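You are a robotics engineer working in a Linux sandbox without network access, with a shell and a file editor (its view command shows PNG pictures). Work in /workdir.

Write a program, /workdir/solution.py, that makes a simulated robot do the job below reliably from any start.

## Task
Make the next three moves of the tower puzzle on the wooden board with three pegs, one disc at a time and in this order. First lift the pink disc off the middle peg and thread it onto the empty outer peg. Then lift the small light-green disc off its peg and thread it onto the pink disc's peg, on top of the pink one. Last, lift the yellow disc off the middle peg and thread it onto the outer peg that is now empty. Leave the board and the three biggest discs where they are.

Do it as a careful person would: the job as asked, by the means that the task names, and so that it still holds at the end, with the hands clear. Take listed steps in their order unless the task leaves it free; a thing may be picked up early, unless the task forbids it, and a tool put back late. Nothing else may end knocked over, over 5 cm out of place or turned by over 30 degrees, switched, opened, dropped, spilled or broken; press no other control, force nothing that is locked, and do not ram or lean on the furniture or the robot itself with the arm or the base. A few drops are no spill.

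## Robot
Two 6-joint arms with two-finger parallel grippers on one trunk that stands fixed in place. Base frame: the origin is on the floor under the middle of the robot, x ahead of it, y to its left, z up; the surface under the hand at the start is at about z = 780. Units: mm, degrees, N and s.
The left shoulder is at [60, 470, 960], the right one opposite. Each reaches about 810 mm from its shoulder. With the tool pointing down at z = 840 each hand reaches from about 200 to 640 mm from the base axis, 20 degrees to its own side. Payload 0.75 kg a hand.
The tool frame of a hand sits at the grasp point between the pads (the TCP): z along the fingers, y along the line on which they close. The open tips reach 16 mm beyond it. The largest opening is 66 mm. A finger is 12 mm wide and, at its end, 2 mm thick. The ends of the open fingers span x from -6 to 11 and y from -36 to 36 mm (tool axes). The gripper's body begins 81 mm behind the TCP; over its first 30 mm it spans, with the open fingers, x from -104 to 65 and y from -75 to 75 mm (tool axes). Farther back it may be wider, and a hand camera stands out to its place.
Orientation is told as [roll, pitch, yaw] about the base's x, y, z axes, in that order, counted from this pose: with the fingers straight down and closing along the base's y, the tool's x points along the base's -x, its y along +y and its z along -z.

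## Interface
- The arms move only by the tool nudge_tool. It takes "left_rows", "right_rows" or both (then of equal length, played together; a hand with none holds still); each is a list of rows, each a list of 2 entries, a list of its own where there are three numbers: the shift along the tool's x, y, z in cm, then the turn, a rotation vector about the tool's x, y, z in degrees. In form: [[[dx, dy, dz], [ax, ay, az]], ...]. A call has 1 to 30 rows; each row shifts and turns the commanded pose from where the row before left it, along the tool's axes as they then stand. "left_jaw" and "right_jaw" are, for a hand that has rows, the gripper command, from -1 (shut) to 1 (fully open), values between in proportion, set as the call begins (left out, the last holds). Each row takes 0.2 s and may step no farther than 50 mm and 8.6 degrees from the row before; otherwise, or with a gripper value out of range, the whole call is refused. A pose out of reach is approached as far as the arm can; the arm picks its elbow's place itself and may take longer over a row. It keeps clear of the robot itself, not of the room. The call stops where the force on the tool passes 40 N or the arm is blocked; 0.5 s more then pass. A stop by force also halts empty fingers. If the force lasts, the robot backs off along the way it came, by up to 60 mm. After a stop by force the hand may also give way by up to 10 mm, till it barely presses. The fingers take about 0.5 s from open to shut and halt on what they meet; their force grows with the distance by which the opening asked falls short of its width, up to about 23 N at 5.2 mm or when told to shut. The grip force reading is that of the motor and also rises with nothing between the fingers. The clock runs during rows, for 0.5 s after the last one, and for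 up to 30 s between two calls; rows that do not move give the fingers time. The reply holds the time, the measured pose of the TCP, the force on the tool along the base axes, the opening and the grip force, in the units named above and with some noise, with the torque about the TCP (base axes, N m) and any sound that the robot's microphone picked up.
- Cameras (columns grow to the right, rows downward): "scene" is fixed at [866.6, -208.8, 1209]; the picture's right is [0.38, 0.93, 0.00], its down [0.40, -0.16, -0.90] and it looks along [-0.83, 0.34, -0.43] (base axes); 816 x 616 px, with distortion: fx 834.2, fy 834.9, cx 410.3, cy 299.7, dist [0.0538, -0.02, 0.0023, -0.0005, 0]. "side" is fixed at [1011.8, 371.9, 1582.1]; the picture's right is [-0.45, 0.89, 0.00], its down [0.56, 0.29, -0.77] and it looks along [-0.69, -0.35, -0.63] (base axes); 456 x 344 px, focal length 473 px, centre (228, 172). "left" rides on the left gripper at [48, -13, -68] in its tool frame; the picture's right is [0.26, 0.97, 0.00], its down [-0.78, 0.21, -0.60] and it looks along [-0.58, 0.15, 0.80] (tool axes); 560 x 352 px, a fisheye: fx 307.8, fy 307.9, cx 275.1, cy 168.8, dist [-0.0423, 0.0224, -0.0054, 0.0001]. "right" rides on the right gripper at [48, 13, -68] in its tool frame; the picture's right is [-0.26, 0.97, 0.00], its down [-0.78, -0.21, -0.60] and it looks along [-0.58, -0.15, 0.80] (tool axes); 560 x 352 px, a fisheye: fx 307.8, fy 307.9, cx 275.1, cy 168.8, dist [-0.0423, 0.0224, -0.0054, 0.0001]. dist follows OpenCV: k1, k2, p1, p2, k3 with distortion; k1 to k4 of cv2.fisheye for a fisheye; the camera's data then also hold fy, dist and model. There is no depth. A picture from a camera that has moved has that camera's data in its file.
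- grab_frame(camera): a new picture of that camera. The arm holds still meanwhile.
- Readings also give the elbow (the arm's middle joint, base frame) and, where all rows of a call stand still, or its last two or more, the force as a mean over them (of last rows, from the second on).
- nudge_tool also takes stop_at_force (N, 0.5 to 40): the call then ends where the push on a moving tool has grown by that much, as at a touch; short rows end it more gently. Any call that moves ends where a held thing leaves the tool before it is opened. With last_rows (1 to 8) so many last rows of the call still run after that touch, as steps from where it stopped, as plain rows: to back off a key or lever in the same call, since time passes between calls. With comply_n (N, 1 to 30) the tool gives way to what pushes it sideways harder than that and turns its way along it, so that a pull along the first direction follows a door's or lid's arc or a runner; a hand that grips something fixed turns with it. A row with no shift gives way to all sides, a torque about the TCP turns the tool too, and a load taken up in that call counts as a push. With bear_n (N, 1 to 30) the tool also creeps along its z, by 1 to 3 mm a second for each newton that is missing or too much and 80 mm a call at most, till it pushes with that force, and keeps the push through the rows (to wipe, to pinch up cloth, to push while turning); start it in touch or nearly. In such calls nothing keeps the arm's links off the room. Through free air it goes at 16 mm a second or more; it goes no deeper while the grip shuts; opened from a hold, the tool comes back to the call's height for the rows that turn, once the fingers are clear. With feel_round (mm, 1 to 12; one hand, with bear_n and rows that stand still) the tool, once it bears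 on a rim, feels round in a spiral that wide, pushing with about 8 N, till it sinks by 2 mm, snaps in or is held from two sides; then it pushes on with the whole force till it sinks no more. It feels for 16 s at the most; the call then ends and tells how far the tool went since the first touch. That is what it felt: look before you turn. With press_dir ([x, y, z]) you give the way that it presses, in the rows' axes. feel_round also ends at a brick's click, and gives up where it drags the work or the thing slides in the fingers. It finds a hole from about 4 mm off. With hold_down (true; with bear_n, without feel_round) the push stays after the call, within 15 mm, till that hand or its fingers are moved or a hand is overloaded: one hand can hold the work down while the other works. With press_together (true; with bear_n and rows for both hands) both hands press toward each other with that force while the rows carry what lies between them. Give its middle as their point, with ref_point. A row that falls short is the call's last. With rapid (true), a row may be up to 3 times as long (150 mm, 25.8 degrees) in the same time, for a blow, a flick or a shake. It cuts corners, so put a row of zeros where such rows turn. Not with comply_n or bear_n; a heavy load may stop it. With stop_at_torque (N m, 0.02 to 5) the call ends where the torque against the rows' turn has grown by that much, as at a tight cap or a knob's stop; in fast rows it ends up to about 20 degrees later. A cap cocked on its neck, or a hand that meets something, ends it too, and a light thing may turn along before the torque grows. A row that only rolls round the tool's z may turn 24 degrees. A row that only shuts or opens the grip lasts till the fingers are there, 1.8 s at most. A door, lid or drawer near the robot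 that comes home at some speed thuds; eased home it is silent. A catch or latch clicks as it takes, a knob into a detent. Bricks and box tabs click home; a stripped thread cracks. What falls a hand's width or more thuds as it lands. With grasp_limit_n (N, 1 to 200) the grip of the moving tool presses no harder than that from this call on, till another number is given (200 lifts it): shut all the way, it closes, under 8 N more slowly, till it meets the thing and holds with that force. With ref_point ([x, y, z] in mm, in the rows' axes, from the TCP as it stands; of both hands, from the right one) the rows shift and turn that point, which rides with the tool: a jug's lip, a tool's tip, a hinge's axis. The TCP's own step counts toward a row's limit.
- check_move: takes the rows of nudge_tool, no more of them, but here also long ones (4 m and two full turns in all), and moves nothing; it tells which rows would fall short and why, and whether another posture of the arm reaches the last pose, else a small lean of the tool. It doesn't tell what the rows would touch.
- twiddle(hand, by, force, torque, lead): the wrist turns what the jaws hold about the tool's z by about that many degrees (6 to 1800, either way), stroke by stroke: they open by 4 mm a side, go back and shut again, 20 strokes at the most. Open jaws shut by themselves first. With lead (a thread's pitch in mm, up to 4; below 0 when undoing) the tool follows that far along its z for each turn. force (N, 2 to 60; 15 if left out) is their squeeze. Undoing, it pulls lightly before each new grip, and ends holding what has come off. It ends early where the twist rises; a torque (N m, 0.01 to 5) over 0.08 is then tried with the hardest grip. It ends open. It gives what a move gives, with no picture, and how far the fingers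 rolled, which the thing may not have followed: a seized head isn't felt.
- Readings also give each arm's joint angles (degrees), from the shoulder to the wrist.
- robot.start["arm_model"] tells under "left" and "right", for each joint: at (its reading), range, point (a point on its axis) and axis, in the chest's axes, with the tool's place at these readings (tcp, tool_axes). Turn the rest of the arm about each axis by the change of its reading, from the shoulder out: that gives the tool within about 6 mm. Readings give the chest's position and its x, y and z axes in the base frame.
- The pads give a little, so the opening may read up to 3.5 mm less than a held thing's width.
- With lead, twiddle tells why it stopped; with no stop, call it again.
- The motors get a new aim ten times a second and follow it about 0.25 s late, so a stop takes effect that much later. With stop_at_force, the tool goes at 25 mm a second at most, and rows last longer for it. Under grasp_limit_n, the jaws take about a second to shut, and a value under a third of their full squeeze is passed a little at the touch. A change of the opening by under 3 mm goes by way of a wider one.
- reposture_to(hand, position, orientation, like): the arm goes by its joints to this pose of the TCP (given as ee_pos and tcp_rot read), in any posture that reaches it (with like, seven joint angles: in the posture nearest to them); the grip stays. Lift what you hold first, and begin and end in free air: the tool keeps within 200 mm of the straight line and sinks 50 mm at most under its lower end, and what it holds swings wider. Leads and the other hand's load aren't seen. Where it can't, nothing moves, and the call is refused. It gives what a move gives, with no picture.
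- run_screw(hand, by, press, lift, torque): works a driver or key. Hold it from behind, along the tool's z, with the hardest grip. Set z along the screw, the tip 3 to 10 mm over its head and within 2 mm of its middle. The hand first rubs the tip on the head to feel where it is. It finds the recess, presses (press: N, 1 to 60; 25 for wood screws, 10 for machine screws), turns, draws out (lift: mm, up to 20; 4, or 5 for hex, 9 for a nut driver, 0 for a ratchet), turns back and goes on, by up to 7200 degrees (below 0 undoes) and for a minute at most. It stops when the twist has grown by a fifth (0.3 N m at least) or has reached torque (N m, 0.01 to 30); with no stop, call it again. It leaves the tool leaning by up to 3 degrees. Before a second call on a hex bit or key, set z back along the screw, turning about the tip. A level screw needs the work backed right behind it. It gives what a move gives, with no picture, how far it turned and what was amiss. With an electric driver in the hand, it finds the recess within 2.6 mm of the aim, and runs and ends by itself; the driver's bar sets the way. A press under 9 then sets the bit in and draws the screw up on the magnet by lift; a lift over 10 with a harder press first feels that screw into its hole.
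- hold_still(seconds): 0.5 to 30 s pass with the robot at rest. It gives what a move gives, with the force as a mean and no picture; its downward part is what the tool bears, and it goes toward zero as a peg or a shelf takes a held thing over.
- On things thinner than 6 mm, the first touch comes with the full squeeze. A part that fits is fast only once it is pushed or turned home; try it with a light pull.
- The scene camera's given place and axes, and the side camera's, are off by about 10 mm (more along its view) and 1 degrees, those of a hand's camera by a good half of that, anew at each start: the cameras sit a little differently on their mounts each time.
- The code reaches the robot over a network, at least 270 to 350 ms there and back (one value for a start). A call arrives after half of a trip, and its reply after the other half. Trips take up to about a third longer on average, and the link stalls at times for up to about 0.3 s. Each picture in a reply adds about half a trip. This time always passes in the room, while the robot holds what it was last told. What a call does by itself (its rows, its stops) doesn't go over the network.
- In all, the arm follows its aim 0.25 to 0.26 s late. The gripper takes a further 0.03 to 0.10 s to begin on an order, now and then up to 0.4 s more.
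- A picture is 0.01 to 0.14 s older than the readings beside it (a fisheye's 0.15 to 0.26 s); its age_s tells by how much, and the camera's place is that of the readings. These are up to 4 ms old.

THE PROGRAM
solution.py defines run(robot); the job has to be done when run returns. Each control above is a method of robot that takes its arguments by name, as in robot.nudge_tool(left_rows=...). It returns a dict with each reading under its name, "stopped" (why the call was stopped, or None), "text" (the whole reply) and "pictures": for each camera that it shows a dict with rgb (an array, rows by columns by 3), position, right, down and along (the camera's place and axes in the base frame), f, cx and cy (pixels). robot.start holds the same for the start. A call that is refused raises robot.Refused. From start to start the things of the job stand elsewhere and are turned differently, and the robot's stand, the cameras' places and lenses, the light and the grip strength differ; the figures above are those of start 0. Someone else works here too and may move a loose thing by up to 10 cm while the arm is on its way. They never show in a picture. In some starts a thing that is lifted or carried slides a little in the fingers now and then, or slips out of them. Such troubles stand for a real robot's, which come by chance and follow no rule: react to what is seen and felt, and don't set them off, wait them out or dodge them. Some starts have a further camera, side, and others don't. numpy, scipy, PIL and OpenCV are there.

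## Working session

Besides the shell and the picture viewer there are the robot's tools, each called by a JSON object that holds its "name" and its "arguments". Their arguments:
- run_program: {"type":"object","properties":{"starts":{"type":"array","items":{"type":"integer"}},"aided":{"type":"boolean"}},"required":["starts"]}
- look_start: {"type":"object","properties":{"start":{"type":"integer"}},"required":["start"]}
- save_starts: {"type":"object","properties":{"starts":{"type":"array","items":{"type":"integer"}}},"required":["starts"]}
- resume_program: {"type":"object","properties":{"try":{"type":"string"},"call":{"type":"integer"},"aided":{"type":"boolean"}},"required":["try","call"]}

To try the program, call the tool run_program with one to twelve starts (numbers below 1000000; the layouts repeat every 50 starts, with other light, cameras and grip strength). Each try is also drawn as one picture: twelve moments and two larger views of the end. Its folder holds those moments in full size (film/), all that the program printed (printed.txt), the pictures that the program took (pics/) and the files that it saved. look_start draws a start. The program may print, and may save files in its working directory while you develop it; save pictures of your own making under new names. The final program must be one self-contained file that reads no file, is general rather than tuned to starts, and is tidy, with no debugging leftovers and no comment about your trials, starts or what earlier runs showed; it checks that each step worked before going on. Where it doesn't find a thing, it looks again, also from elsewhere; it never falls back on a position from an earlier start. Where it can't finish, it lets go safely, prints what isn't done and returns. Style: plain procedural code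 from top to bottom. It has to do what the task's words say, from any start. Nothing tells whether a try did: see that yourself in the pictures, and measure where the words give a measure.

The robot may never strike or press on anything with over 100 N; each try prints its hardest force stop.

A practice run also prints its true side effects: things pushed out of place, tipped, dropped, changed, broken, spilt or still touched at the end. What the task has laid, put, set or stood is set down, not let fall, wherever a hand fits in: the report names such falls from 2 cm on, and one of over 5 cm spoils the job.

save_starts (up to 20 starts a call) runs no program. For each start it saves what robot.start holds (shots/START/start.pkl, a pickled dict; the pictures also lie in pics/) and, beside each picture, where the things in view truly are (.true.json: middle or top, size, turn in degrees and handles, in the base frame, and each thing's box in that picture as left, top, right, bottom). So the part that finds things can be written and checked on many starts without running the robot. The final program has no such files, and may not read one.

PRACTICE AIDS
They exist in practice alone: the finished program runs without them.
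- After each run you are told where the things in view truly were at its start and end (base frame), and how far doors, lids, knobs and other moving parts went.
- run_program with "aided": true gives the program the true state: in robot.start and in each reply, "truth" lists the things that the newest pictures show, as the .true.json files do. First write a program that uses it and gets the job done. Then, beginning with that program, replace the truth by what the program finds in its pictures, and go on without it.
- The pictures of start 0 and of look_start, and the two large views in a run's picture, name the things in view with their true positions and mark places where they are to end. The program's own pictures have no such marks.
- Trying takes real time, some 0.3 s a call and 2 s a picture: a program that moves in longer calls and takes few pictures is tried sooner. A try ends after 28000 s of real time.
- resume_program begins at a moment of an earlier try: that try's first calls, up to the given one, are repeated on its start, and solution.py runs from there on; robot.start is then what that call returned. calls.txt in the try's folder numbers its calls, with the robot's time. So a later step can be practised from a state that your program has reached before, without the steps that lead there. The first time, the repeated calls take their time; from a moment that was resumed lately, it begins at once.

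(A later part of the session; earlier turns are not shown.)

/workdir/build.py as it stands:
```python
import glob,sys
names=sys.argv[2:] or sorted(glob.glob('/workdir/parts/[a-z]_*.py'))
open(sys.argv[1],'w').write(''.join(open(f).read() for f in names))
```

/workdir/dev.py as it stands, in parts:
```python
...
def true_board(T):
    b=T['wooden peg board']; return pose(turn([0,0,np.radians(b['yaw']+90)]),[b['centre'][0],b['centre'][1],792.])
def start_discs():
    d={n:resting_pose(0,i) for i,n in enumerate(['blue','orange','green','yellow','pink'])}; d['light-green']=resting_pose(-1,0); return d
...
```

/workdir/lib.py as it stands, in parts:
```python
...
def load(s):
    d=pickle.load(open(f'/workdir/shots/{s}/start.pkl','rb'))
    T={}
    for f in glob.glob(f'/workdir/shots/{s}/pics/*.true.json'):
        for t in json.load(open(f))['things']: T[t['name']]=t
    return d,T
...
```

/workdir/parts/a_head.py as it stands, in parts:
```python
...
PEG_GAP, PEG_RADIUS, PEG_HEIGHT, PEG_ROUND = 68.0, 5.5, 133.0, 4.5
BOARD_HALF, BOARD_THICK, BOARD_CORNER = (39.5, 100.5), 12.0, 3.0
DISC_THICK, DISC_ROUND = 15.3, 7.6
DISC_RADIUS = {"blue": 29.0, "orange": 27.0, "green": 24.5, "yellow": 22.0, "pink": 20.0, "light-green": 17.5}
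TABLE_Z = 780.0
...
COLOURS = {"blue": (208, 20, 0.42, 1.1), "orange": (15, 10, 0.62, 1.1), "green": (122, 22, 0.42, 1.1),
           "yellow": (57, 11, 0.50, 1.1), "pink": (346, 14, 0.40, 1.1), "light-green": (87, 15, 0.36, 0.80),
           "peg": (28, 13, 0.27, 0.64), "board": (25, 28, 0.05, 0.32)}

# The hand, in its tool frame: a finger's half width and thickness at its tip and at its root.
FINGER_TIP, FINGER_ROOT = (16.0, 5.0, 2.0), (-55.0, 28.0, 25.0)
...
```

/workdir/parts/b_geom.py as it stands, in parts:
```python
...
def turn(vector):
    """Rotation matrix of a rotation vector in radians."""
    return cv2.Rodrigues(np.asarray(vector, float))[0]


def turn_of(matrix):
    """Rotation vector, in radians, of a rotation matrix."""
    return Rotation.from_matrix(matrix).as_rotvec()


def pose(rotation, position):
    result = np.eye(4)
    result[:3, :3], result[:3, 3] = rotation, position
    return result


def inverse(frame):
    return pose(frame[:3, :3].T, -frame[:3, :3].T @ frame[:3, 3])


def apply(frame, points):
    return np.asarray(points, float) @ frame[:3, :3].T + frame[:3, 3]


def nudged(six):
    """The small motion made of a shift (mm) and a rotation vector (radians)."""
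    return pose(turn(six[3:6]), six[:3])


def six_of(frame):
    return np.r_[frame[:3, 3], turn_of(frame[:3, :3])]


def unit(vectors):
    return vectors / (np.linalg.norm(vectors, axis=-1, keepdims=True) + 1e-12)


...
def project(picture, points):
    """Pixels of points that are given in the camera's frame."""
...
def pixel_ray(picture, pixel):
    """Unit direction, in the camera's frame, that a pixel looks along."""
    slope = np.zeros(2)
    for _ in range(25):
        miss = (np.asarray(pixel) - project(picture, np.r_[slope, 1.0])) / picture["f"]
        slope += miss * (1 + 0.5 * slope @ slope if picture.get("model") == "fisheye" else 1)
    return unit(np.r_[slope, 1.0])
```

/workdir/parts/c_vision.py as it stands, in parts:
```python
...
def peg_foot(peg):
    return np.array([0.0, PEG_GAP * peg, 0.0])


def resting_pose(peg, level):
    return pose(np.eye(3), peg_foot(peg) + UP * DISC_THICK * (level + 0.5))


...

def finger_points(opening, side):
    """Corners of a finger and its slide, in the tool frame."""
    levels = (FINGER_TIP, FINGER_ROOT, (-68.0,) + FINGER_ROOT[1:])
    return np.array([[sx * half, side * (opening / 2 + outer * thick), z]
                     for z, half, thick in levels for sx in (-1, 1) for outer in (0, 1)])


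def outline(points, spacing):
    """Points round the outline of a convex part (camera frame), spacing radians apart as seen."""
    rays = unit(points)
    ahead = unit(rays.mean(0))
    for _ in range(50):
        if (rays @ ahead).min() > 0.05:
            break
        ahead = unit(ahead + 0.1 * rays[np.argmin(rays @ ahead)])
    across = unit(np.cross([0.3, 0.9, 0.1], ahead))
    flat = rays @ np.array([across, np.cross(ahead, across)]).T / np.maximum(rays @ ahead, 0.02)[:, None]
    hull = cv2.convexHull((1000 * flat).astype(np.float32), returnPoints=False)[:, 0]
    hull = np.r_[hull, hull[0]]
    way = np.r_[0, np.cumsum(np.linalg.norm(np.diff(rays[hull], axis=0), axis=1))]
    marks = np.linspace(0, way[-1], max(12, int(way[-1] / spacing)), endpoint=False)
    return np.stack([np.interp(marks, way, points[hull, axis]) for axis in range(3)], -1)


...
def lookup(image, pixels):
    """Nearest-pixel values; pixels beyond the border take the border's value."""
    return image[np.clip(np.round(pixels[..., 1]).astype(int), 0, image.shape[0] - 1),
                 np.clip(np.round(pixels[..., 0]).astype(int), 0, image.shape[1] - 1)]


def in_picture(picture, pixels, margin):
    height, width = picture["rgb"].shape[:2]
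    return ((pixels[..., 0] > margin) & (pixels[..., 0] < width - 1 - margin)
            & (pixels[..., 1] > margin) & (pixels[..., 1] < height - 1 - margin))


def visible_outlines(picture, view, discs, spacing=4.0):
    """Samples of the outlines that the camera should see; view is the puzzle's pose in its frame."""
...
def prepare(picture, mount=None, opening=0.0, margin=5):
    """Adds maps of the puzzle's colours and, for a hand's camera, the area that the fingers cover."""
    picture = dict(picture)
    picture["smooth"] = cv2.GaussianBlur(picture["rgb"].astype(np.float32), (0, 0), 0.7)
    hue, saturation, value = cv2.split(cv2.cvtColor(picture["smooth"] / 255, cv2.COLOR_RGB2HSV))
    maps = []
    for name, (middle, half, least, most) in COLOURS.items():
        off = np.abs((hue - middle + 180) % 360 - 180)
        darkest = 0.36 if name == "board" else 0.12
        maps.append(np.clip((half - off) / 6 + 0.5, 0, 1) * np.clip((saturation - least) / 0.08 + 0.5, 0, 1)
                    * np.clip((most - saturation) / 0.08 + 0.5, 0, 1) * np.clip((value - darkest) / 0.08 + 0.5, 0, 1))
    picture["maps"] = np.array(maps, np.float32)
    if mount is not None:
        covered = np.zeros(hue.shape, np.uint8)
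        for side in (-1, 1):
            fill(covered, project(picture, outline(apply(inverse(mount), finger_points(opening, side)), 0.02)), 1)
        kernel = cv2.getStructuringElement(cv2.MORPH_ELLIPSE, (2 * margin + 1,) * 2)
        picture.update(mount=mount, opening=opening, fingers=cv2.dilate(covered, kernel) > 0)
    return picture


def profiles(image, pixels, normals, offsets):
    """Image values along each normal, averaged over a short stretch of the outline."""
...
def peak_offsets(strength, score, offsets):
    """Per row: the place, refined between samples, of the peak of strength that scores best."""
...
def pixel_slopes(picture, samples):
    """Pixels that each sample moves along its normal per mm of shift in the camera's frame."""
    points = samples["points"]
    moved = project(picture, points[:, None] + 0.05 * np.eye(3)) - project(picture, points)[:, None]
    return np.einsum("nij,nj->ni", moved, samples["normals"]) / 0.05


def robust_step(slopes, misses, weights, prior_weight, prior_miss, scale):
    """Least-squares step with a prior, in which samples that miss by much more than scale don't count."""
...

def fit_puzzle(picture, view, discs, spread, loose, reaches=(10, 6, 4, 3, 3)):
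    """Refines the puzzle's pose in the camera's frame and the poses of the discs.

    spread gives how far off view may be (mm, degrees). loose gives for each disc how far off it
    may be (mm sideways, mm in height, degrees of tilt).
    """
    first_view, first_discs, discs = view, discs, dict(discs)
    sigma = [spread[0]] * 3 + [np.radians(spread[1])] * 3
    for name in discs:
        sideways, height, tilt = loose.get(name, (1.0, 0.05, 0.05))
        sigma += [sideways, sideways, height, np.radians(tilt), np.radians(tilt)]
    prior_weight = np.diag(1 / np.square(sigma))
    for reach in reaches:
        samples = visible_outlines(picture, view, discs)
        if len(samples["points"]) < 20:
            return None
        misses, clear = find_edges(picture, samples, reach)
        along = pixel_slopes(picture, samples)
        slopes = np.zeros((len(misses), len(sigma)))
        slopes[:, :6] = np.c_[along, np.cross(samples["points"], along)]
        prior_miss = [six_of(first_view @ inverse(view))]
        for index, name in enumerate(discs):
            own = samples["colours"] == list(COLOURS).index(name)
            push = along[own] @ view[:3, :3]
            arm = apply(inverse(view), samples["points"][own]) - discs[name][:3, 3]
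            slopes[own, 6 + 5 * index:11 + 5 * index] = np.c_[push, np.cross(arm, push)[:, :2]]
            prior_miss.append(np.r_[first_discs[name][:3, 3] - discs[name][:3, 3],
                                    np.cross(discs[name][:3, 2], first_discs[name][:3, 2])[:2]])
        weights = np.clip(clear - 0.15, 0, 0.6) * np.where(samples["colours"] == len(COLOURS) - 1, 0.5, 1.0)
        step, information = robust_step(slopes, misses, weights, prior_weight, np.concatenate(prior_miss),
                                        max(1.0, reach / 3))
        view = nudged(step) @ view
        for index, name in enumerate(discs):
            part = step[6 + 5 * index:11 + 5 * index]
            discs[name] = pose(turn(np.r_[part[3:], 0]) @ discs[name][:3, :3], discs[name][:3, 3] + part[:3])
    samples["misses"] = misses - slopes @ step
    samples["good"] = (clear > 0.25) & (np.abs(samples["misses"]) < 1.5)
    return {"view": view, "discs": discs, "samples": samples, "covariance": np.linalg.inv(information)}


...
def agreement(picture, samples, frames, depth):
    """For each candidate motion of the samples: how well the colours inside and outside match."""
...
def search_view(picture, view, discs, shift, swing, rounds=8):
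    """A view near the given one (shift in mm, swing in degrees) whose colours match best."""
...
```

View /workdir/dbg/z.png

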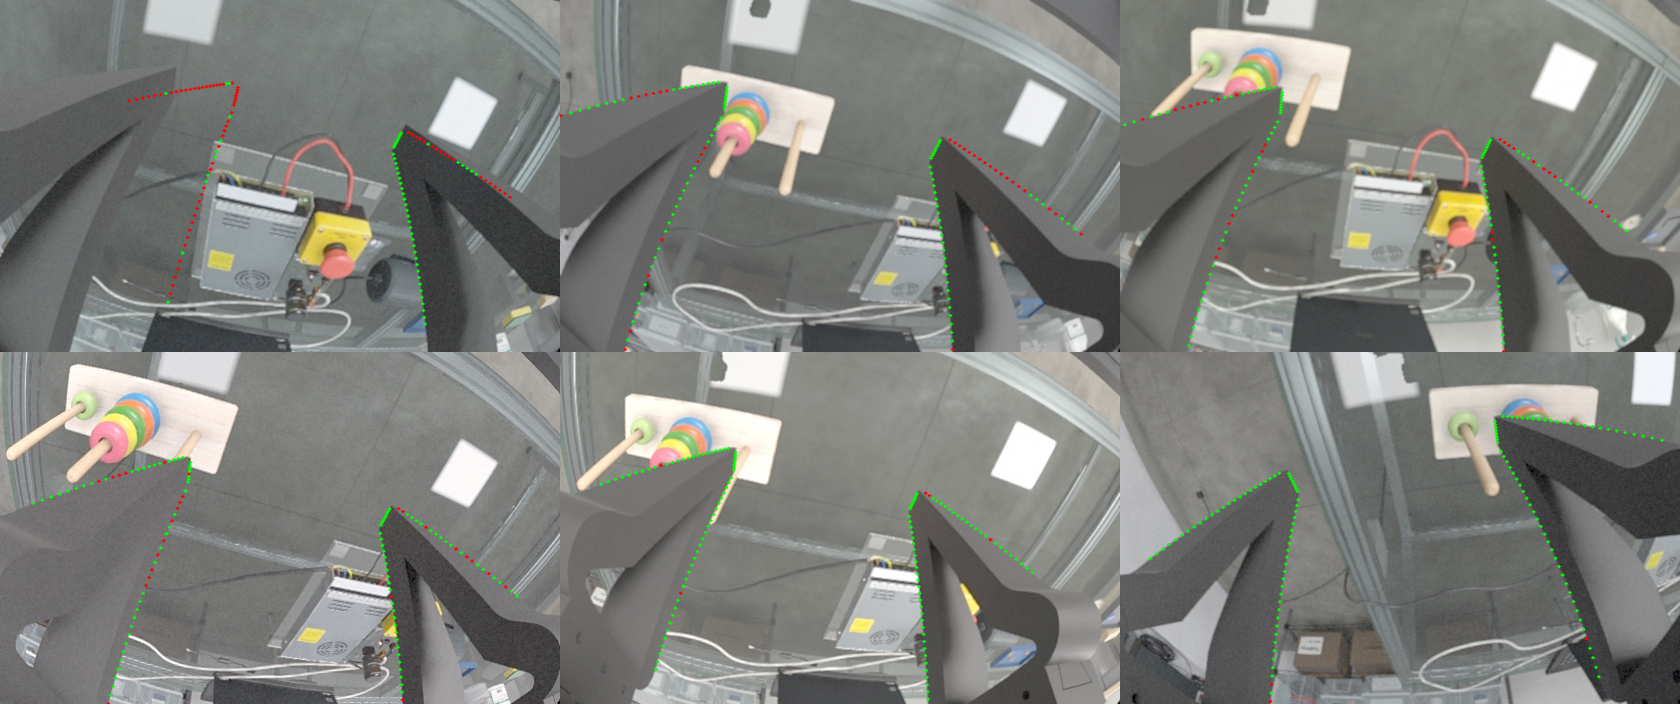

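```bash
cd /workdir
python3 - <<'E'
import re
s=open('/workdir/parts/a_head.py').read()
i=s.index('# The hand, in its tool frame')
s=s[:i]+'''# The hand, in its tool frame. A finger's corners and edges count y outward from its pad.
FINGER = np.array([[-1.1, 0, 16], [8.85, 0, 16], [-1.1, 1.7, 16], [8.85, 1.7, 16],
                   [-23.5, 5.9, -50], [22.4, 5.9, -50], [-23.5, 29.9, -50], [22.4, 29.9, -50]])
FINGER_EDGES = ((0, 1, 0.15, 0.85, 8), (0, 4, 0.03, 1.0, 30), (3, 7, 0.03, 0.7, 24))
HAND_BOXES = (((-25, 37), (-75, 75), (-111, -81)), ((35, 65), (-28, 28), (-95, -62)),
              ((-25, 25), (-30, 30), (-220, -111)), ((-104, -63), (-23, 23), (-135, -95)),
              ((-63, -25), (-23, 23), (-135, -112)))
GRIP_POINT = np.array([4.8, 0.0, 10.8])
FULL_OPENING = 66.0
TOOL_DOWN = np.diag([-1.0, 1.0, -1.0])
UP = np.array([0.0, 0.0, 1.0])

# The arm. A joint comes to rest beside its command: by about PLAY_MIDDLE, less or plus PLAY_HALF
# after a forward or a backward move (degrees; both are corrected from the readings as it goes).
JOINTS = [0, 1, 3, 4, 5, 6]
PLAY_MIDDLE = np.array([0.0, 0.7, -0.2, -0.15, 0.3, 0.1])
PLAY_HALF = np.array([0.15, 1.2, 0.57, 0.22, 0.21, 0.2])
WRIST_LENGTH, WRIST_REACH = 200.0, 597.0
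PLATFORM_FRONT, PLATFORM_TOP = 172.0, 834.0
'''
open('/workdir/parts/a_head.py','w').write(s)
s=open('/workdir/parts/c_vision.py').read()
i=s.index('def finger_points'); j=s.index('def outline(')
s=s[:i]+'''def finger_corners(opening, side):
    return (FINGER + [0, opening / 2, 0]) * [1, side, 1]


'''+s[j:]
s=s.replace("finger_points(opening, side)), 0.02)","finger_corners(opening, side)), 0.02)")
s=s.replace('''def fit_puzzle(picture, view, discs, spread, loose, reaches=(10, 6, 4, 3, 3)):''','''def fit_puzzle(picture, view, discs, spread, loose, held=None, reaches=(10, 6, 4, 3, 3)):''')
s=s.replace('''may be (mm sideways, mm in height, degrees of tilt).
    """
    first_view, first_discs, discs = view, discs, dict(discs)''','''may be (mm sideways, mm in height, degrees of tilt). The held disc stays with the camera.
    """
    first_view, first_discs, discs = view, dict(discs), dict(discs)''')
s=s.replace('''            push = along[own] @ view[:3, :3]
''','''            if name == held:
                slopes[own, :6] = 0
            push = along[own] @ view[:3, :3]
''')
s=s.replace('''        view = nudged(step) @ view
        for index, name in enumerate(discs):
            part = step[6 + 5 * index:11 + 5 * index]
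            discs[name] = pose(turn(np.r_[part[3:], 0]) @ discs[name][:3, :3], discs[name][:3, 3] + part[:3])
''','''        for index, name in enumerate(discs):
            part = step[6 + 5 * index:11 + 5 * index]
            discs[name] = pose(turn(np.r_[part[3:], 0]) @ discs[name][:3, :3], discs[name][:3, 3] + part[:3])
        if held:
            stay = inverse(nudged(step) @ view) @ view
            discs[held], first_discs[held] = stay @ discs[held], stay @ first_discs[held]
        view = nudged(step) @ view
''')
s+='''

# ---------------------------------------------------------------- finding the puzzle and the fingers

def colour_blobs(picture, name, most=3):
    """Middle pixels and areas of the largest patches of a colour."""
    mask = (picture["maps"][list(COLOURS).index(name)] > 0.5).astype(np.uint8)
    _, _, stats, middles = cv2.connectedComponentsWithStats(cv2.morphologyEx(mask, cv2.MORPH_OPEN, np.ones((2, 2))))
    areas = stats[1:, cv2.CC_STAT_AREA]
    return [(middles[1 + index], areas[index]) for index in np.argsort(-areas)[:most] if areas[index] >= 12]


def find_puzzle(picture, camera, discs):
    """Searches the whole picture for the puzzle; camera is the camera's rough pose in the base frame."""
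    blobs = {name: colour_blobs(picture, name, 4) for name in ("blue", "orange", "green")}
    seeds = []
    for name, others in (("orange", ("blue", "green")), ("blue", ("orange", "green")), ("green", ("orange", "blue"))):
        for pixel, area in blobs[name]:
            near = sum(any(np.linalg.norm(pixel - other) < 2 * np.sqrt(area) + 8 for other, _ in blobs[kind])
                       for kind in others)
            if near and all(np.linalg.norm(pixel - seed[1]) > 3 * np.sqrt(area) for seed in seeds):
                seeds.append((name, pixel))
    guesses = []
    for name, pixel in seeds[:3]:
        ray = camera[:3, :3] @ pixel_ray(picture, pixel)
        drop = TABLE_Z + BOARD_THICK + discs[name][2, 3] - camera[2, 3]
        middle = camera[:3, 3] + ray * drop / min(ray[2], -0.08)
        about = pose(np.eye(3), apply(inverse(camera), middle))
        frames = np.array([about @ nudged(np.r_[about[:3, 3] * farther, unit(about[:3, 3]) * np.radians(roll)])
                           @ inverse(about) for farther in np.linspace(-0.24, 0.24, 9) for roll in (-5, 0, 5)])
        for yaw in np.radians(np.arange(0, 360, 12)):
            view = inverse(camera) @ pose(turn(UP * yaw), middle - UP * discs[name][2, 3])
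            samples = visible_outlines(picture, view, discs, 6.0)
            if len(samples["points"]) >= 10:
                scores = agreement(picture, samples, frames, 4.0)
                guesses.append((scores.max() / np.sqrt(len(samples["points"])), frames[np.argmax(scores)] @ view))
    best = None
    for _, view in sorted(guesses, key=lambda guess: -guess[0])[:5]:
        fit = fit_puzzle(picture, search_view(picture, view, discs, 5.0, 4.0, 6), discs, (20, 5), {})
        if fit and (best is None or fit["samples"]["good"].sum() > best["samples"]["good"].sum()):
            best = fit
    return best


def finger_edges(picture, mount, opening):
    """Samples of the fingers' straight edges as the hand's camera sees them."""
    points, ahead = [], []
    for side in (-1, 1):
        corners = apply(inverse(mount), finger_corners(opening, side))
        for start, end, first, last, count in FINGER_EDGES:
            way = np.linspace(first, last, count)[:, None]
            points.append(corners[start] + way * (corners[end] - corners[start]))
            ahead.append(points[-1] + 0.01 * (corners[end] - corners[start]))
    points = np.vstack(points)
    pixels = project(picture, points)
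    return {"points": points, "pixels": pixels,
            "normals": unit(project(picture, np.vstack(ahead)) - pixels)[:, ::-1] * [1, -1]}


def measure_mount(shots, stated):
    """The camera's true pose in the tool frame, from the fingers in shots of (picture, opening).

    Also gives the share of the fingers' edges that was found in at least one of them.
    """
    logs = [cv2.GaussianBlur(np.log(p["rgb"].mean(2).astype(np.float32) + 8), (0, 0), 1.0) for p, _ in shots]
    soft = [cv2.GaussianBlur(image, (0, 0), 1.5) for image in logs]
    slopes = [np.dstack([cv2.Sobel(s, cv2.CV_32F, 1, 0), cv2.Sobel(s, cv2.CV_32F, 0, 1)]) / 8 for s in soft]
    mount = stated
    for extent, pitch in ((15.0, 1.5), (2.0, 0.5)):
        steps = np.arange(-extent, extent + 0.01, pitch)
        shifts = np.stack(np.meshgrid(steps, steps, steps), -1).reshape(-1, 3)
        score = 0
        for (picture, opening), slope in zip(shots, slopes):
            edges = finger_edges(picture, mount, opening)
            pixels = project(picture, edges["points"] + shifts[:, None])
            rise = lookup(slope, pixels)
            across = np.abs(np.sum(rise * edges["normals"], -1))
            along = np.abs(np.sum(rise * edges["normals"][:, ::-1] * [1, -1], -1))
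            strength = np.clip(across - 2 * along, 0, None)
            score = score + strength / (strength + 0.015) * in_picture(picture, pixels, 2)
        per_finger = score.reshape(len(shifts), 2, -1).sum(2)
        mount = mount @ pose(np.eye(3), -shifts[np.argmax(per_finger.prod(1))])
    prior_weight = np.diag(1 / np.square([6.0] * 3 + [np.radians(0.5)] * 3))
    for reach in (5, 4, 3, 2, 2):
        offsets = np.arange(-reach - 1, reach + 1.01, 0.5)
        rows = []
        for (picture, opening), image in zip(shots, logs):
            edges = finger_edges(picture, mount, opening)
            values = profiles(image, edges["pixels"], edges["normals"], offsets)
            strength = np.abs(values[:, 2:] - values[:, :-2])
            score = strength / (strength + 0.03) * (1 - 0.5 * (offsets[1:-1] / reach) ** 2)
            misses, clear = peak_offsets(strength, score, offsets[1:-1])
            along = pixel_slopes(picture, edges)
            rows.append((np.c_[along, np.cross(edges["points"], along)], misses,
                         clear * in_picture(picture, edges["pixels"], 4)))
        jacobian, misses, clear = map(np.concatenate, zip(*rows))
        step, _ = robust_step(jacobian, misses, clear / len(shots), prior_weight,
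                              six_of(inverse(stated) @ mount), max(1.0, reach / 2.5))
        mount = mount @ inverse(nudged(step))
    return mount, np.mean(((np.abs(misses) < 1) & (clear > 0.4)).reshape(len(shots), -1).any(0))
'''
open('/workdir/parts/c_vision.py','w').write(s)
E
cat > parts/d_arm.py <<'E'


# ---------------------------------------------------------------- the arms

def read_pose(reply, hand):
    """The tool's pose as the motors tell it."""
    rotation = Rotation.from_euler("xyz", reply[hand + "_tcp_rot"], degrees=True).as_matrix()
    return pose(rotation @ TOOL_DOWN, reply[hand + "_ee_pos"])


def new_arm(start, hand):
    """All that is kept about an arm: its model, its last readings and what it has been told."""
    model = start["arm_model"][hand]
    chest = pose(np.array(start["chest axes"], float).T, start["chest position"])
    u, _, v = np.linalg.svd(chest[:3, :3] @ np.array(model["tool_axes"], float).T)
    arm = {"hand": hand, "side": 1 if hand == "left" else -1,
           "at": np.array(model["at"])[JOINTS], "range": np.array(model["range"])[JOINTS],
           "points": apply(chest, np.array(model["point"])[JOINTS]),
           "axes": unit(np.array(model["axis"])[JOINTS] @ chest[:3, :3].T),
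           "tool": pose(u @ v, apply(chest, model["tcp"])),
           "play": np.stack([PLAY_MIDDLE, PLAY_HALF], 1),
           "play_doubt": np.array([np.diag([0.6, 0.3 * half]) ** 2 for half in PLAY_HALF]),
           "shift_error": np.zeros(3), "turn_error": np.eye(3), "mount": None, "shots": []}
    take_readings(arm, start)
    arm["command"] = arm["joints"].copy()
    return arm


def forward(arm, joints):
    """The tool's pose at these joint angles, and its motion per degree of each joint."""
    frame, axes, points = np.eye(4), [], []
    for axis, point, angle in zip(arm["axes"], arm["points"], np.radians(joints - arm["at"])):
        axes.append(frame[:3, :3] @ axis)
        points.append(apply(frame, point))
        rotation = turn(axis * angle)
        frame = frame @ pose(rotation, point - rotation @ point)
    tool = frame @ arm["tool"]
    return tool, np.radians(np.hstack([np.cross(axes, tool[:3, 3] - np.array(points)), axes]).T)


def pose_miss(goal, tool):
    return np.r_[goal[:3, 3] - tool[:3, 3], turn_of(goal[:3, :3] @ tool[:3, :3].T)]


def solve_joints(arm, goal, joints):
    """Joint angles near the given ones that come closest to goal, and the miss in mm."""
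    weights = np.array([1, 1, 1, 100, 100, 100.0])
    least, most = arm["range"][:, 0] + 2.5, arm["range"][:, 1] - 2.5
    least[2] = max(least[2], 22.0)
    for _ in range(40):
        tool, slopes = forward(arm, joints)
        miss, slopes = pose_miss(goal, tool) * weights, slopes * weights[:, None]
        if np.abs(miss).max() < 0.01:
            break
        step = np.linalg.solve(slopes.T @ slopes + 0.003 * np.eye(6), slopes.T @ miss)
        pinned = (joints + step < least) & (joints <= least) | (joints + step > most) & (joints >= most)
        slopes[:, pinned] = 0
        step = np.linalg.solve(slopes.T @ slopes + 0.003 * np.eye(6), slopes.T @ miss)
        joints = np.clip(joints + step * min(1, 15 / (np.abs(step).max() + 1e-9)), least, most)
    return joints, np.linalg.norm(miss)


def take_readings(arm, reply):
    """Notes a reply's readings; the tool's pose makes the coarsely told joint angles finer."""
    joints = np.array(reply[arm["hand"] + "_joint angles"], float)[JOINTS]
    tool, slopes = forward(arm, joints)
    weights = np.array([1 / 0.12] * 3 + [1 / np.radians(0.06)] * 3)
    slopes = slopes * weights[:, None]
    miss = pose_miss(read_pose(reply, arm["hand"]), tool) * weights
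    arm["joints"] = joints + np.linalg.solve(slopes.T @ slopes + np.eye(6) / 0.04 ** 2, slopes.T @ miss)
    arm["read"] = forward(arm, arm["joints"])[0]
    arm["opening"] = float(reply[arm["hand"] + "_grip_width"])


def true_pose(arm):
    """Where the tool truly is: the reading, put right by what the last picture showed."""
    return pose(arm["turn_error"] @ arm["read"][:3, :3], arm["read"][:3, 3] + arm["shift_error"])


def as_read(arm, goal):
    return pose(arm["turn_error"].T @ goal[:3, :3], goal[:3, 3] - arm["shift_error"])


def learn_play(arm, ways, travel):
    """Corrects each joint's dead band from where it came to rest after moving forward or backward."""
    for joint, way in enumerate(ways):
        doubt = arm["play_doubt"][joint] + np.diag([0.4, 0.1]) ** 2 * PLAY_HALF[joint] * (0.02 + travel / 400)
        if way:
            slope = np.array([1.0, -way])
            gain = doubt @ slope / (slope @ doubt @ slope + (0.03 + 0.08 * PLAY_HALF[joint]) ** 2)
            arm["play"][joint] += gain * (arm["joints"][joint] - arm["command"][joint] - slope @ arm["play"][joint])
            doubt = doubt - np.outer(gain, slope @ doubt)
        arm["play_doubt"][joint] = doubt
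    arm["play"][:, 1] = np.clip(arm["play"][:, 1], 0.2 * PLAY_HALF, 2.5 * PLAY_HALF)


def rows_between(arm, commands):
    """Rows for nudge_tool that lead through these joint commands."""
    rows = []
    for first, second in zip(commands, commands[1:]):
        step = six_of(inverse(forward(arm, first)[0]) @ forward(arm, second)[0])
        count = int(max(np.linalg.norm(step[:3]) / 42, np.degrees(np.linalg.norm(step[3:])) / 7.5)) + 1
        frames = [forward(arm, first + (second - first) * part / count)[0] for part in range(count + 1)]
        for before, after in zip(frames, frames[1:]):
            step = six_of(inverse(before) @ after)
            rows.append([(step[:3] / 10).tolist(), np.degrees(step[3:]).tolist()])
    return rows


def move(robot, arm, goal, step=30.0):
    """Moves the tool in a straight line to a true pose, step mm a row. Gives why it was stopped, if so.

    Each joint's command leads it by its dead band, taken up in a row of its own before the joint
    has to start, so that the tool keeps to the line.
    """
    begin, goal = arm["read"], as_read(arm, goal)
    way = pose_miss(goal, begin)
    count = int(max(np.linalg.norm(way[:3]) / step, np.degrees(np.linalg.norm(way[3:])) / 6)) + 1
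    joints, commands = arm["joints"], [arm["command"]]
    ways, runs = np.zeros(6), np.zeros(6)
    for part in np.arange(1, count + 1) / count:
        after = solve_joints(arm, pose(turn(way[3:] * part) @ begin[:3, :3], begin[:3, 3] + way[:3] * part), joints)[0]
        middle, half = arm["play"].T
        change = np.where(np.abs(after - joints) > 0.015, after - joints, 0)
        lead = np.where(change != 0, np.sign(change) * half, np.clip(commands[-1] - joints + middle, -0.8 * half, 0.8 * half))
        if np.any(np.abs(joints - middle + lead - commands[-1]) > 0.5 * half) and (step < 25 or len(commands) == 1):
            commands.append(joints - middle + lead)
        runs = np.where(np.sign(change) == ways, runs, 0) + np.abs(change)
        ways, joints = np.sign(change), joints + change
        commands.append(joints - middle + lead)
    rows = rows_between(arm, commands) + [[[0, 0, 0], [0, 0, 0]]]
    for first in range(0, len(rows), 30):
        reply = robot.nudge_tool(**{arm["hand"] + "_rows": rows[first:first + 30]})
        take_readings(arm, reply)
        if reply["stopped"]:
            arm["command"] = arm["joints"] - arm["play"][:, 0]
            arm["play_doubt"][:, 0, 0] += 0.6 ** 2
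            return reply["stopped"]
    arm["command"] = commands[-1]
    learn_play(arm, ways * (runs > 0.1 + 0.1 * PLAY_HALF), np.linalg.norm(way[:3]))
    return None


def set_opening(robot, arm, opening, **options):
    """Opens or shuts the fingers while the arm stands still."""
    jaw = float(np.clip(2 * opening / FULL_OPENING - 1, -1, 1))
    reply = robot.nudge_tool(**{arm["hand"] + "_rows": [[[0, 0, 0], [0, 0, 0]]] * 3, arm["hand"] + "_jaw": jaw}, **options)
    take_readings(arm, reply)
    return reply


# ---------------------------------------------------------------- how to hold the hand

def leaning(lean, heading):
    """The tool's rotation with the fingers lean degrees from straight down, toward heading."""
    return turn(UP * np.radians(heading)) @ turn([0, -np.radians(lean), 0]) @ TOOL_DOWN


def holding(rotation, centre, point=GRIP_POINT):
    """The tool pose that puts a point of the tool frame at centre."""
    return pose(rotation, centre - rotation @ point)


def hand_points(opening):
    """Points on the hand's body and on the fingers (above their tips), in the tool frame."""
    body = []
    for box in HAND_BOXES:
        grid = np.stack(np.meshgrid(*[np.linspace(a, b, int((b - a) / 9) + 2) for a, b in box]), -1).reshape(-1, 3)
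        body.append(grid[np.any((grid == np.array(box)[:, 0]) | (grid == np.array(box)[:, 1]), 1)])
    fingers = []
    for side in (-1, 1):
        corners = finger_corners(opening, side)
        fingers += [corners[:4] + part * (corners[4:] - corners[:4]) for part in np.linspace(0, 1, 9)]
        fingers += [(corners[4:] + corners[[5, 7, 4, 6]]) / 2, corners[4:] - [0, 0, 10], corners[4:] - [0, 0, 25]]
    return np.vstack(body), np.vstack(fingers)


def column_distance(points, foot, radius, top):
    aside = np.hypot(points[..., 0] - foot[0], points[..., 1] - foot[1]) - radius
    above = points[..., 2] - top
    return np.hypot(np.maximum(aside, 0), np.maximum(above, 0)) + np.minimum(np.maximum(aside, above), 0)


def clearances(board, columns, centre, rotations, opening):
    """For each rotation: the least gap that the hand keeps when its grip point is at centre or above it.

    columns are upright obstacles as (foot, radius, height of the top), all in the base frame.
    """
    body, fingers = (np.einsum("rij,nj->rni", rotations, points - GRIP_POINT) + centre for points in hand_points(opening))
    both = np.concatenate([body, fingers], 1)
    ahead, above = both[..., 0] - PLATFORM_FRONT, both[..., 2] - PLATFORM_TOP
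    gaps = [np.hypot(np.maximum(ahead, 0), np.maximum(above, 0)) + np.minimum(np.maximum(ahead, above), 0),
            body[..., 2] - board[2, 3]]
    for foot, radius, top in columns:
        own = np.linalg.norm((foot - centre)[:2]) < 10
        gaps.append(column_distance(body if own else both, foot, radius, top))
    return np.min([gap.min(1) for gap in gaps], 0)


def heading_costs(arm, board, columns, centre, lean, headings, opening):
    """How bad each heading is for working at centre and straight above it, up to over the pegs."""
    rotations = np.array([leaning(lean, heading) for heading in headings])
    gaps = clearances(board, columns, centre, rotations, opening)
    reach = np.zeros(len(headings))
    for height in (centre[2], board[2, 3] + PEG_HEIGHT + 25):
        tools = np.r_[centre[:2], height] - rotations @ GRIP_POINT - arm["shift_error"]
        wrists = tools - WRIST_LENGTH * rotations[:, :, 2] @ arm["turn_error"]
        reach = np.maximum(reach, np.linalg.norm(wrists - arm["points"][1], axis=1))
    costs = (np.clip(16 - gaps, 0, None) ** 2 / 10 + np.clip(reach - 565, 0, None) ** 2 / 100
             + (headings / 45) ** 2 + ((lean - 40) / 7) ** 2)
    return np.where((gaps < 2) | (reach > WRIST_REACH), np.inf, costs), gaps, reach


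def joints_allow(arm, rotation, centre):
    """Whether the arm reaches this hold with its wrist well bent."""
    goal = as_read(arm, holding(rotation, centre))
    aim = goal[:3, 3] - WRIST_LENGTH * goal[:3, 2] - arm["points"][1]
    swing = np.degrees(np.arctan2(-arm["side"] * aim[1], aim[0]))
    heading = np.degrees(np.arctan2(rotation[1, 2], rotation[0, 2]))
    joints, miss = solve_joints(arm, goal, np.array([swing, 25.0, 70.0, 0.0, 85.0, swing + arm["side"] * heading]))
    return miss < 0.5 and joints[4] > 15 and abs(joints[3]) < 110


def plan_holds(arm, board, columns, centres, opening):
    """One lean, and a heading for each centre, that suit the arm best: (cost, lean, headings) or None."""
    headings = -arm["side"] * np.arange(-115.0, 176.0, 5.0)
    best = None
    for lean in (40, 35, 45, 30, 50, 55):
        chosen, total = [], 0
        for centre in centres:
            costs = heading_costs(arm, board, columns, centre, lean, headings, opening)[0]
            if chosen:
                costs[np.abs(headings - chosen[0]) > 150] = np.inf
            top = np.r_[centre[:2], board[2, 3] + PEG_HEIGHT + 25]
            for index in np.argsort(costs)[:6]:
                rotation = leaning(lean, headings[index])
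                if np.isfinite(costs[index]) and joints_allow(arm, rotation, centre) and joints_allow(arm, rotation, top):
                    chosen.append(headings[index])
                    total += costs[index]
                    break
        if len(chosen) == len(centres) and (best is None or total < best[0]):
            best = (total, lean, chosen)
        if best and best[0] < 1:
            break
    return best


def puzzle_columns(board, discs):
    """The pegs and the discs as upright obstacles in the base frame."""
    columns = [(apply(board, peg_foot(peg)), PEG_RADIUS, board[2, 3] + PEG_HEIGHT) for peg in (-1, 0, 1)]
    for name, frame in discs.items():
        centre = apply(board, frame[:3, 3])
        columns.append((centre, DISC_RADIUS[name], centre[2] + DISC_THICK / 2))
    return columns
E
python3 - <<'E'
from dev import *
seen=set()
for s in range(50):
    d,T=load(s); B=true_board(T); key=(round(B[0,3]/20),round(B[1,3]/20))
    if key in seen: continue
    seen.add(key); out=[]; t=time.time()
    cols=puzzle_columns(B,start_discs())
    for h in('left','right'):
        arm=new_arm(d,h)
        for w,cs in ((51,[resting_pose(-1,0),resting_pose(1,1)]),(60,[resting_pose(0,3),resting_pose(-1,0)])):
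            cs=[apply(B,c[:3,3]) for c in cs]; p=plan_holds(arm,B,cols,cs,w)
            if p is None: out.append(h[0]+' none'); continue
            g=[heading_costs(arm,B,cols,c,p[1],np.array([a]),w)[1:] for c,a in zip(cs,p[2])]
            out.append('%s %.0f th%d %s gap%.0f r%.0f'%(h[0],p[0],p[1],[int(a) for a in p[2]],min(x[0][0] for x in g),max(x[1][0] for x in g)))
    print(s,B[:2,3],' | '.join(out),'%.1fs'%(time.time()-t))
E
```

```text
0 [421.  12.] l 24 th45 [0, -30] gap3 r585 | l none | r none | r 4 th45 [0, 65] gap13 r547 1.2s
1 [379.  25.] l 14 th45 [10, -30] gap7 r583 | l 20 th50 [0, 10] gap4 r578 | r none | r 10 th50 [0, 30] gap8 r536 1.2s
2 [ 471. -115.] l none | l none | r 6 th45 [55, -20] gap11 r566 | r 4 th45 [0, 55] gap13 r466 1.1s
3 [258.  75.] l none | l none | r none | r 6 th45 [0, 95] gap13 r566 1.3s
4 [421. -33.] l none | l none | r 19 th50 [15, -5] gap7 r573 | r 4 th45 [0, 65] gap13 r508 1.2s
5 [350.  75.] l 11 th40 [15, -30] gap6 r545 | l 8 th45 [0, 30] gap9 r577 | r none | r 6 th45 [0, 40] gap13 r582 1.3s
6 [421. -78.] l none | l none | r 13 th50 [10, -20] gap8 r572 | r 4 th45 [0, 65] gap13 r469 1.2s
8 [421. -96.] l none | l none | r 12 th50 [10, -25] gap8 r569 | r 4 th45 [0, 65] gap13 r454 1.2s
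10 [289.  25.] l 15 th40 [5, -35] gap4 r555 | l 21 th40 [0, 10] gap2 r566 | r 27 th45 [85, 0] gap3 r587 | r 6 th45 [0, 85] gap13 r522 1.2s
11 [421.  75.] l none | l 12 th45 [0, 20] gap6 r577 | r none | r 15 th50 [5, 30] gap8 r583 1.2s
12 [421. -60.] l none | l none | r 14 th50 [15, -15] gap8 r575 | r 4 th45 [0, 65] gap13 r484 1.1s
13 [471. -22.] l none | l none | r 30 th50 [15, 0] gap4 r590 | r 4 th45 [0, 60] gap13 r540 1.2s
14 [309.  75.] l 10 th40 [15, -35] gap6 r534 | l 6 th45 [0, 30] gap9 r567 | r none | r 4 th45 [0, 40] gap13 r573 1.2s
15 [421.   4.] l 27 th45 [0, -30] gap3 r592 | l none | r 32 th50 [15, 0] gap4 r594 | r 4 th45 [0, 65] gap13 r540 1.2s
16 [373. -25.] l none | l none | r 12 th45 [30, -10] gap8 r583 | r 12 th40 [0, 25] gap6 r505 1.1s
17 [421.  35.] l 15 th45 [5, -30] gap5 r576 | l 21 th50 [0, 10] gap4 r582 | r none | r 10 th50 [0, 30] gap8 r559 1.2s
19 [340.  75.] l 11 th40 [15, -30] gap6 r542 | l 7 th45 [0, 30] gap9 r575 | r none | r 5 th45 [0, 40] gap13 r579 1.2s
20 [291.  25.] l 13 th40 [10, -35] gap5 r566 | l 17 th40 [0, 15] gap4 r577 | r 27 th45 [85, 0] gap3 r587 | r 6 th45 [0, 85] gap13 r522 1.2s
21 [ 421. -131.] l none | l none | r 10 th40 [15, -35] gap6 r568 | r 4 th45 [0, 65] gap13 r426 1.2s
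24 [353.  25.] l 12 th45 [10, -30] gap7 r576 | l 18 th50 [0, 10] gap4 r572 | r 32 th50 [15, 0] gap4 r594 | r 10 th50 [0, 30] gap8 r529 1.2s
25 [421. -25.] l none | l none | r 18 th45 [30, -5] gap6 r587 | r 4 th45 [0, 65] gap13 r515 1.2s
27 [ 421. -153.] l none | l none | r 10 th40 [15, -35] gap6 r549 | r 4 th45 [0, 65] gap13 r409 1.2s
30 [ 471. -186.] l none | l none | r 4 th45 [55, -35] gap13 r544 | r 4 th45 [0, 55] gap13 r414 1.1s
31 [381.  75.] l none | l 9 th45 [0, 25] gap8 r575 | r none | r 8 th45 [5, 40] gap10 r578 1.2s
34 [ 421. -178.] l none | l none | r 11 th40 [10, -35] gap6 r528 | r 4 th45 [0, 60] gap13 r390 1.2s
38 [338.  25.] l 11 th45 [10, -30] gap7 r572 | l 18 th45 [0, 15] gap5 r585 | r 29 th45 [35, 0] gap3 r596 | r 10 th50 [0, 30] gap8 r525 1.1s
41 [471.  55.] l none | l 22 th50 [0, 10] gap4 r584 | r none | r 15 th50 [5, 30] gap8 r585 1.2s
43 [394.  75.] l none | l 10 th45 [0, 25] gap8 r579 | r none | r 12 th50 [5, 30] gap8 r574 1.2s
```

```bash
cd /workdir; sed -i 's/body\[..., 2\] - board\[2, 3\]\]/body[..., 2] - board[2, 3] + BOARD_THICK]/' parts/d_arm.py; cat > plantest.py <<'E'
from dev import *
seen=set()
for s in range(50):
    d,T=load(s); B=true_board(T); key=(round(B[0,3]/25),round(B[1,3]/30))
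    if key in seen: continue
    seen.add(key); out=[]
    for h in('left','right'):
        arm=new_arm(d,h); D=start_discs(); o=h[0]
        for n,tg in (('pink',resting_pose(1,0)),('light-green',resting_pose(1,1)),('yellow',resting_pose(-1,0))):
            cs=[apply(B,c[:3,3]) for c in (D.pop(n),tg)]; cols=puzzle_columns(B,D); w=2*DISC_RADIUS[n]+11; p=plan_holds(arm,B,cols,cs,w); D[n]=tg
            if p is None: o+=' |none'; continue
            g=[heading_costs(arm,B,cols,c,p[1],np.array([a]),w)[1:] for c,a in zip(cs,p[2])]
            o+=' |%.0f t%d %d,%d g%.0f r%.0f'%(p[0],p[1],*p[2],min(x[0][0] for x in g),max(x[1][0] for x in g))
        if o.count('none')<2: out.append(o)
    print(s,B[:2,3],'  '.join(out))
E
python3 plantest.py
```

```text
0 [421.  12.] l |3 t45 0,-30 g12 r526 |15 t50 0,-25 g6 r577 |24 t50 0,0 g2 r577  r |33 t55 0,0 g3 r594 |22 t45 25,15 g2 r576 |11 t40 0,15 g6 r556
1 [379.  25.] l |3 t45 0,-30 g12 r498 |9 t45 5,-30 g7 r571 |15 t50 0,10 g6 r578  r |33 t55 0,0 g3 r594 |21 t45 25,15 g2 r574 |3 t45 0,35 g13 r544
2 [ 471. -115.] r |6 t45 0,-20 g9 r566 |11 t40 10,-20 g6 r572 |3 t45 0,55 g13 r466
3 [258.  75.] l |6 t45 0,-90 g13 r423 |53 t55 -175,-95 g3 r589 |none
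4 [421. -33.] r |18 t50 0,-5 g5 r573 |11 t45 25,-5 g8 r580 |11 t40 0,15 g6 r517
5 [350.  75.] l |10 t40 0,-15 g6 r453 |3 t45 25,-25 g13 r565 |5 t45 0,25 g10 r565
6 [421. -78.] r |7 t45 0,-20 g9 r576 |5 t45 20,-15 g12 r563 |11 t40 0,15 g6 r480
10 [289.  25.] l |8 t50 0,-90 g20 r469 |15 t40 5,-30 g4 r555 |18 t40 0,10 g3 r566  r |none |22 t45 85,0 g5 r587 |5 t45 0,85 g13 r522
11 [421.  75.] l |10 t40 0,-15 g6 r482 |5 t45 15,-20 g11 r564 |9 t45 0,20 g8 r577
12 [421. -60.] r |11 t45 0,-15 g7 r579 |6 t45 20,-10 g10 r567 |11 t40 0,15 g6 r494
13 [471. -22.] r |28 t55 0,0 g3 r582 |20 t55 15,0 g8 r582 |4 t45 0,60 g13 r540
14 [309.  75.] l |10 t40 0,-15 g6 r440 |3 t45 25,-25 g13 r555 |4 t45 0,30 g11 r567
16 [373. -25.] l |3 t45 0,-35 g13 r542 |23 t55 -5,-25 g5 r578 |33 t55 0,0 g3 r591  r |15 t50 0,-10 g6 r578 |9 t45 25,-10 g10 r583 |11 t40 0,15 g6 r505
17 [421.  35.] l |10 t40 0,-15 g6 r515 |10 t45 5,-30 g7 r576 |16 t50 0,10 g6 r582  r |none |31 t45 25,15 g2 r597 |12 t40 0,15 g6 r576
21 [ 421. -131.] r |3 t45 0,-35 g13 r566 |10 t40 10,-30 g6 r556 |11 t40 0,15 g6 r437
24 [353.  25.] l |3 t45 0,-30 g12 r490 |8 t45 10,-30 g9 r576 |14 t45 0,10 g5 r576  r |30 t55 0,0 g3 r588 |21 t45 25,15 g2 r566 |3 t45 0,35 g13 r536
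27 [ 421. -153.] r |3 t45 0,-40 g13 r559 |10 t40 10,-30 g6 r538 |11 t40 0,15 g6 r421
29 [388.  25.] l |3 t45 0,-30 g12 r502 |10 t45 5,-30 g7 r574 |16 t50 0,10 g6 r581  r |35 t55 0,0 g3 r596 |22 t45 25,15 g2 r576 |3 t45 0,35 g13 r546
30 [ 471. -186.] r |3 t45 0,-40 g13 r557 |10 t40 10,-30 g6 r537 |3 t45 0,55 g13 r414
31 [381.  75.] l |10 t40 0,-15 g6 r464 |4 t45 20,-20 g12 r562 |6 t45 0,25 g10 r575
34 [ 421. -178.] r |3 t45 0,-40 g13 r538 |10 t40 10,-30 g6 r517 |4 t45 0,60 g13 r390
41 [471.  55.] l |10 t40 0,-15 g6 r524 |11 t45 5,-20 g7 r579 |17 t50 0,10 g6 r584
43 [394.  75.] l |10 t40 0,-15 g6 r470 |4 t45 20,-20 g12 r567 |7 t45 0,25 g10 r579
```

```bash
cd /workdir; sed -i 's/((35, 65), (-28, 28), (-95, -62))/((35, 65), (-28, 28), (-105, -75))/' parts/a_head.py; python3 - <<'E'
from dev import *
for s,h,peg in [(17,'left',1),(21,'right',-1),(3,'left',-1),(13,'right',1)]:
    d,T=load(s); B=true_board(T); arm=new_arm(d,h); D=start_discs(); D.pop('pink'); D.pop('light-green'); cols=puzzle_columns(B,D); c=apply(B,resting_pose(peg,0)[:3,3])
    print(s,h,c)
    for lean in (30,35,40,45):
        o=''
        for hd in (-45,-30,-15,0,15,30,45):
            cost,g,r=heading_costs(arm,B,cols,c,lean,np.array([hd*1.]),51)
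            goal=holding(leaning(lean,hd),c); aim=goal[:3,3]-200*goal[:3,2]-arm['points'][1]; sw=np.degrees(np.arctan2(-arm['side']*aim[1],aim[0]))
            q,m=solve_joints(arm,goal,np.array([sw,25,70,0,85,sw+arm['side']*hd]))
            o+=' |%d g%.0f r%.0f j4 %.0f j5 %.0f'%(hd,g[0],r[0],q[3],q[4])+('' if m<.5 else '!')
        print(lean,o)
E
```

```text
17 left [423.37 102.96 799.65]
30  |-45 g0 r450 j4 -1 j5 16 |-30 g0 r455 j4 -28 j5 20 |-15 g0 r466 j4 -38 j5 29 |0 g-2 r484 j4 -40 j5 39 |15 g-4 r506 j4 -38 j5 50 |30 g-15 r530 j4 -35 j5 61 |45 g-11 r555 j4 -31 j5 72
35  |-45 g0 r432 j4 -2 j5 8 |-30 g0 r437 j4 -48 j5 15 |-15 g0 r451 j4 -53 j5 26 |0 g-2 r472 j4 -50 j5 38 |15 g-3 r498 j4 -45 j5 50 |30 g-13 r526 j4 -40 j5 63 |45 g-14 r555 j4 -35 j5 75
40  |-45 g6 r414 j4 15 j5 -1 |-30 g6 r420 j4 -81 j5 13 |-15 g6 r436 j4 -70 j5 26 |0 g-1 r461 j4 -60 j5 39 |15 g-4 r490 j4 -52 j5 52 |30 g-13 r523 j4 -45 j5 64 |45 g-18 r556 j4 -40 j5 77
45  |-45 g13 r397 j4 2 j5 -9 |-30 g12 r404 j4 -113 j5 16 |-15 g7 r422 j4 -86 j5 28 |0 g1 r450 j4 -70 j5 40 |15 g-5 r483 j4 -59 j5 53 |30 g-14 r520 j4 -50 j5 67 |45 g-16 r556 j4 -44 j5 80
21 right [ 418.63 -198.96  799.65]
30  |-45 g-15 r480 j4 -36 j5 59 |-30 g-10 r456 j4 -41 j5 49 |-15 g-1 r433 j4 -46 j5 39 |0 g-2 r413 j4 -49 j5 29 |15 g0 r398 j4 -48 j5 18 |30 g0 r391 j4 -27 j5 10 |45 g0 r391 j4 30 j5 10
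35  |-45 g-18 r478 j4 -40 j5 61 |-30 g-10 r450 j4 -47 j5 51 |-15 g-2 r423 j4 -55 j5 40 |0 g-0 r399 j4 -64 j5 28 |15 g0 r382 j4 -73 j5 17 |30 g0 r373 j4 -83 j5 5 |45 g0 r373 j4 83 j5 6
40  |-45 g-20 r477 j4 -45 j5 64 |-30 g-11 r444 j4 -53 j5 53 |-15 g-4 r413 j4 -64 j5 42 |0 g2 r386 j4 -77 j5 30 |15 g6 r365 j4 -98 j5 19 |30 g6 r355 j4 -141 j5 10 |45 g6 r355 j4 137 j5 11
45  |-45 g-19 r475 j4 -49 j5 67 |-30 g-9 r439 j4 -59 j5 56 |-15 g-4 r404 j4 -71 j5 44 |0 g3 r373 j4 -89 j5 34 |15 g9 r350 j4 -115 j5 24 |30 g13 r337 j4 -156 j5 18 |45 g13 r338 j4 153 j5 18
3 left [255.63   7.04 799.65]
30  |-45 g-15 r446 j4 -37 j5 23 |-30 g-10 r461 j4 -41 j5 32 |-15 g-1 r481 j4 -40 j5 43 |0 g-2 r504 j4 -37 j5 54 |15 g0 r529 j4 -34 j5 64 |30 g0 r553 j4 -29 j5 75 |45 g0 r576 j4 -25 j5 85
35  |-45 g-18 r430 j4 -56 j5 19 |-30 g-10 r447 j4 -54 j5 31 |-15 g-2 r471 j4 -49 j5 43 |0 g-0 r498 j4 -44 j5 55 |15 g0 r527 j4 -38 j5 66 |30 g0 r555 j4 -33 j5 78 |45 g0 r581 j4 -29 j5 89
40  |-45 g-20 r414 j4 -81 j5 19 |-30 g-11 r434 j4 -68 j5 31 |-15 g-7 r461 j4 -58 j5 44 |0 g-7 r492 j4 -50 j5 56 |15 g-7 r525 j4 -43 j5 69 |30 g-7 r557 j4 -37 j5 81 |45 g-7 r586 j4 -32 j5 94
45  |-45 g-19 r398 j4 -102 j5 22 |-30 g-16 r421 j4 -80 j5 33 |-15 g-16 r452 j4 -66 j5 46 |0 g-16 r487 j4 -56 j5 58 |15 g-16 r523 j4 -47 j5 71 |30 g-16 r559 j4 -41 j5 85 |45 g-11 r591 j4 -35 j5 99
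13 right [473.37  45.96 799.65]
30  |-45 g0 r702 j4 -19 j5 80! |-30 g0 r676 j4 -20 j5 78! |-15 g0 r651 j4 -19 j5 77! |0 g-2 r628 j4 -27 j5 68! |15 g-4 r608 j4 -24 j5 56 |30 g-15 r594 j4 -17 j5 46 |45 g-11 r587 j4 -6 j5 40
35  |-45 g0 r703 j4 -22 j5 80! |-30 g0 r674 j4 -22 j5 79! |-15 g0 r645 j4 -21 j5 77! |0 g-2 r617 j4 -33 j5 65 |15 g-3 r594 j4 -31 j5 49 |30 g-13 r578 j4 -24 j5 38 |45 g-14 r569 j4 -9 j5 31
40  |-45 g6 r705 j4 -24 j5 80! |-30 g6 r672 j4 -24 j5 79! |-15 g6 r639 j4 -23 j5 77! |0 g-1 r607 j4 -40 j5 61 |15 g-4 r581 j4 -40 j5 44 |30 g-13 r562 j4 -34 j5 31 |45 g-18 r552 j4 -14 j5 22
45  |-45 g13 r707 j4 -26 j5 81! |-30 g12 r670 j4 -26 j5 79! |-15 g7 r633 j4 -46 j5 67! |0 g1 r598 j4 -47 j5 59 |15 g-5 r568 j4 -50 j5 41 |30 g-14 r547 j4 -48 j5 26 |45 g-16 r536 j4 -25 j5 14
```

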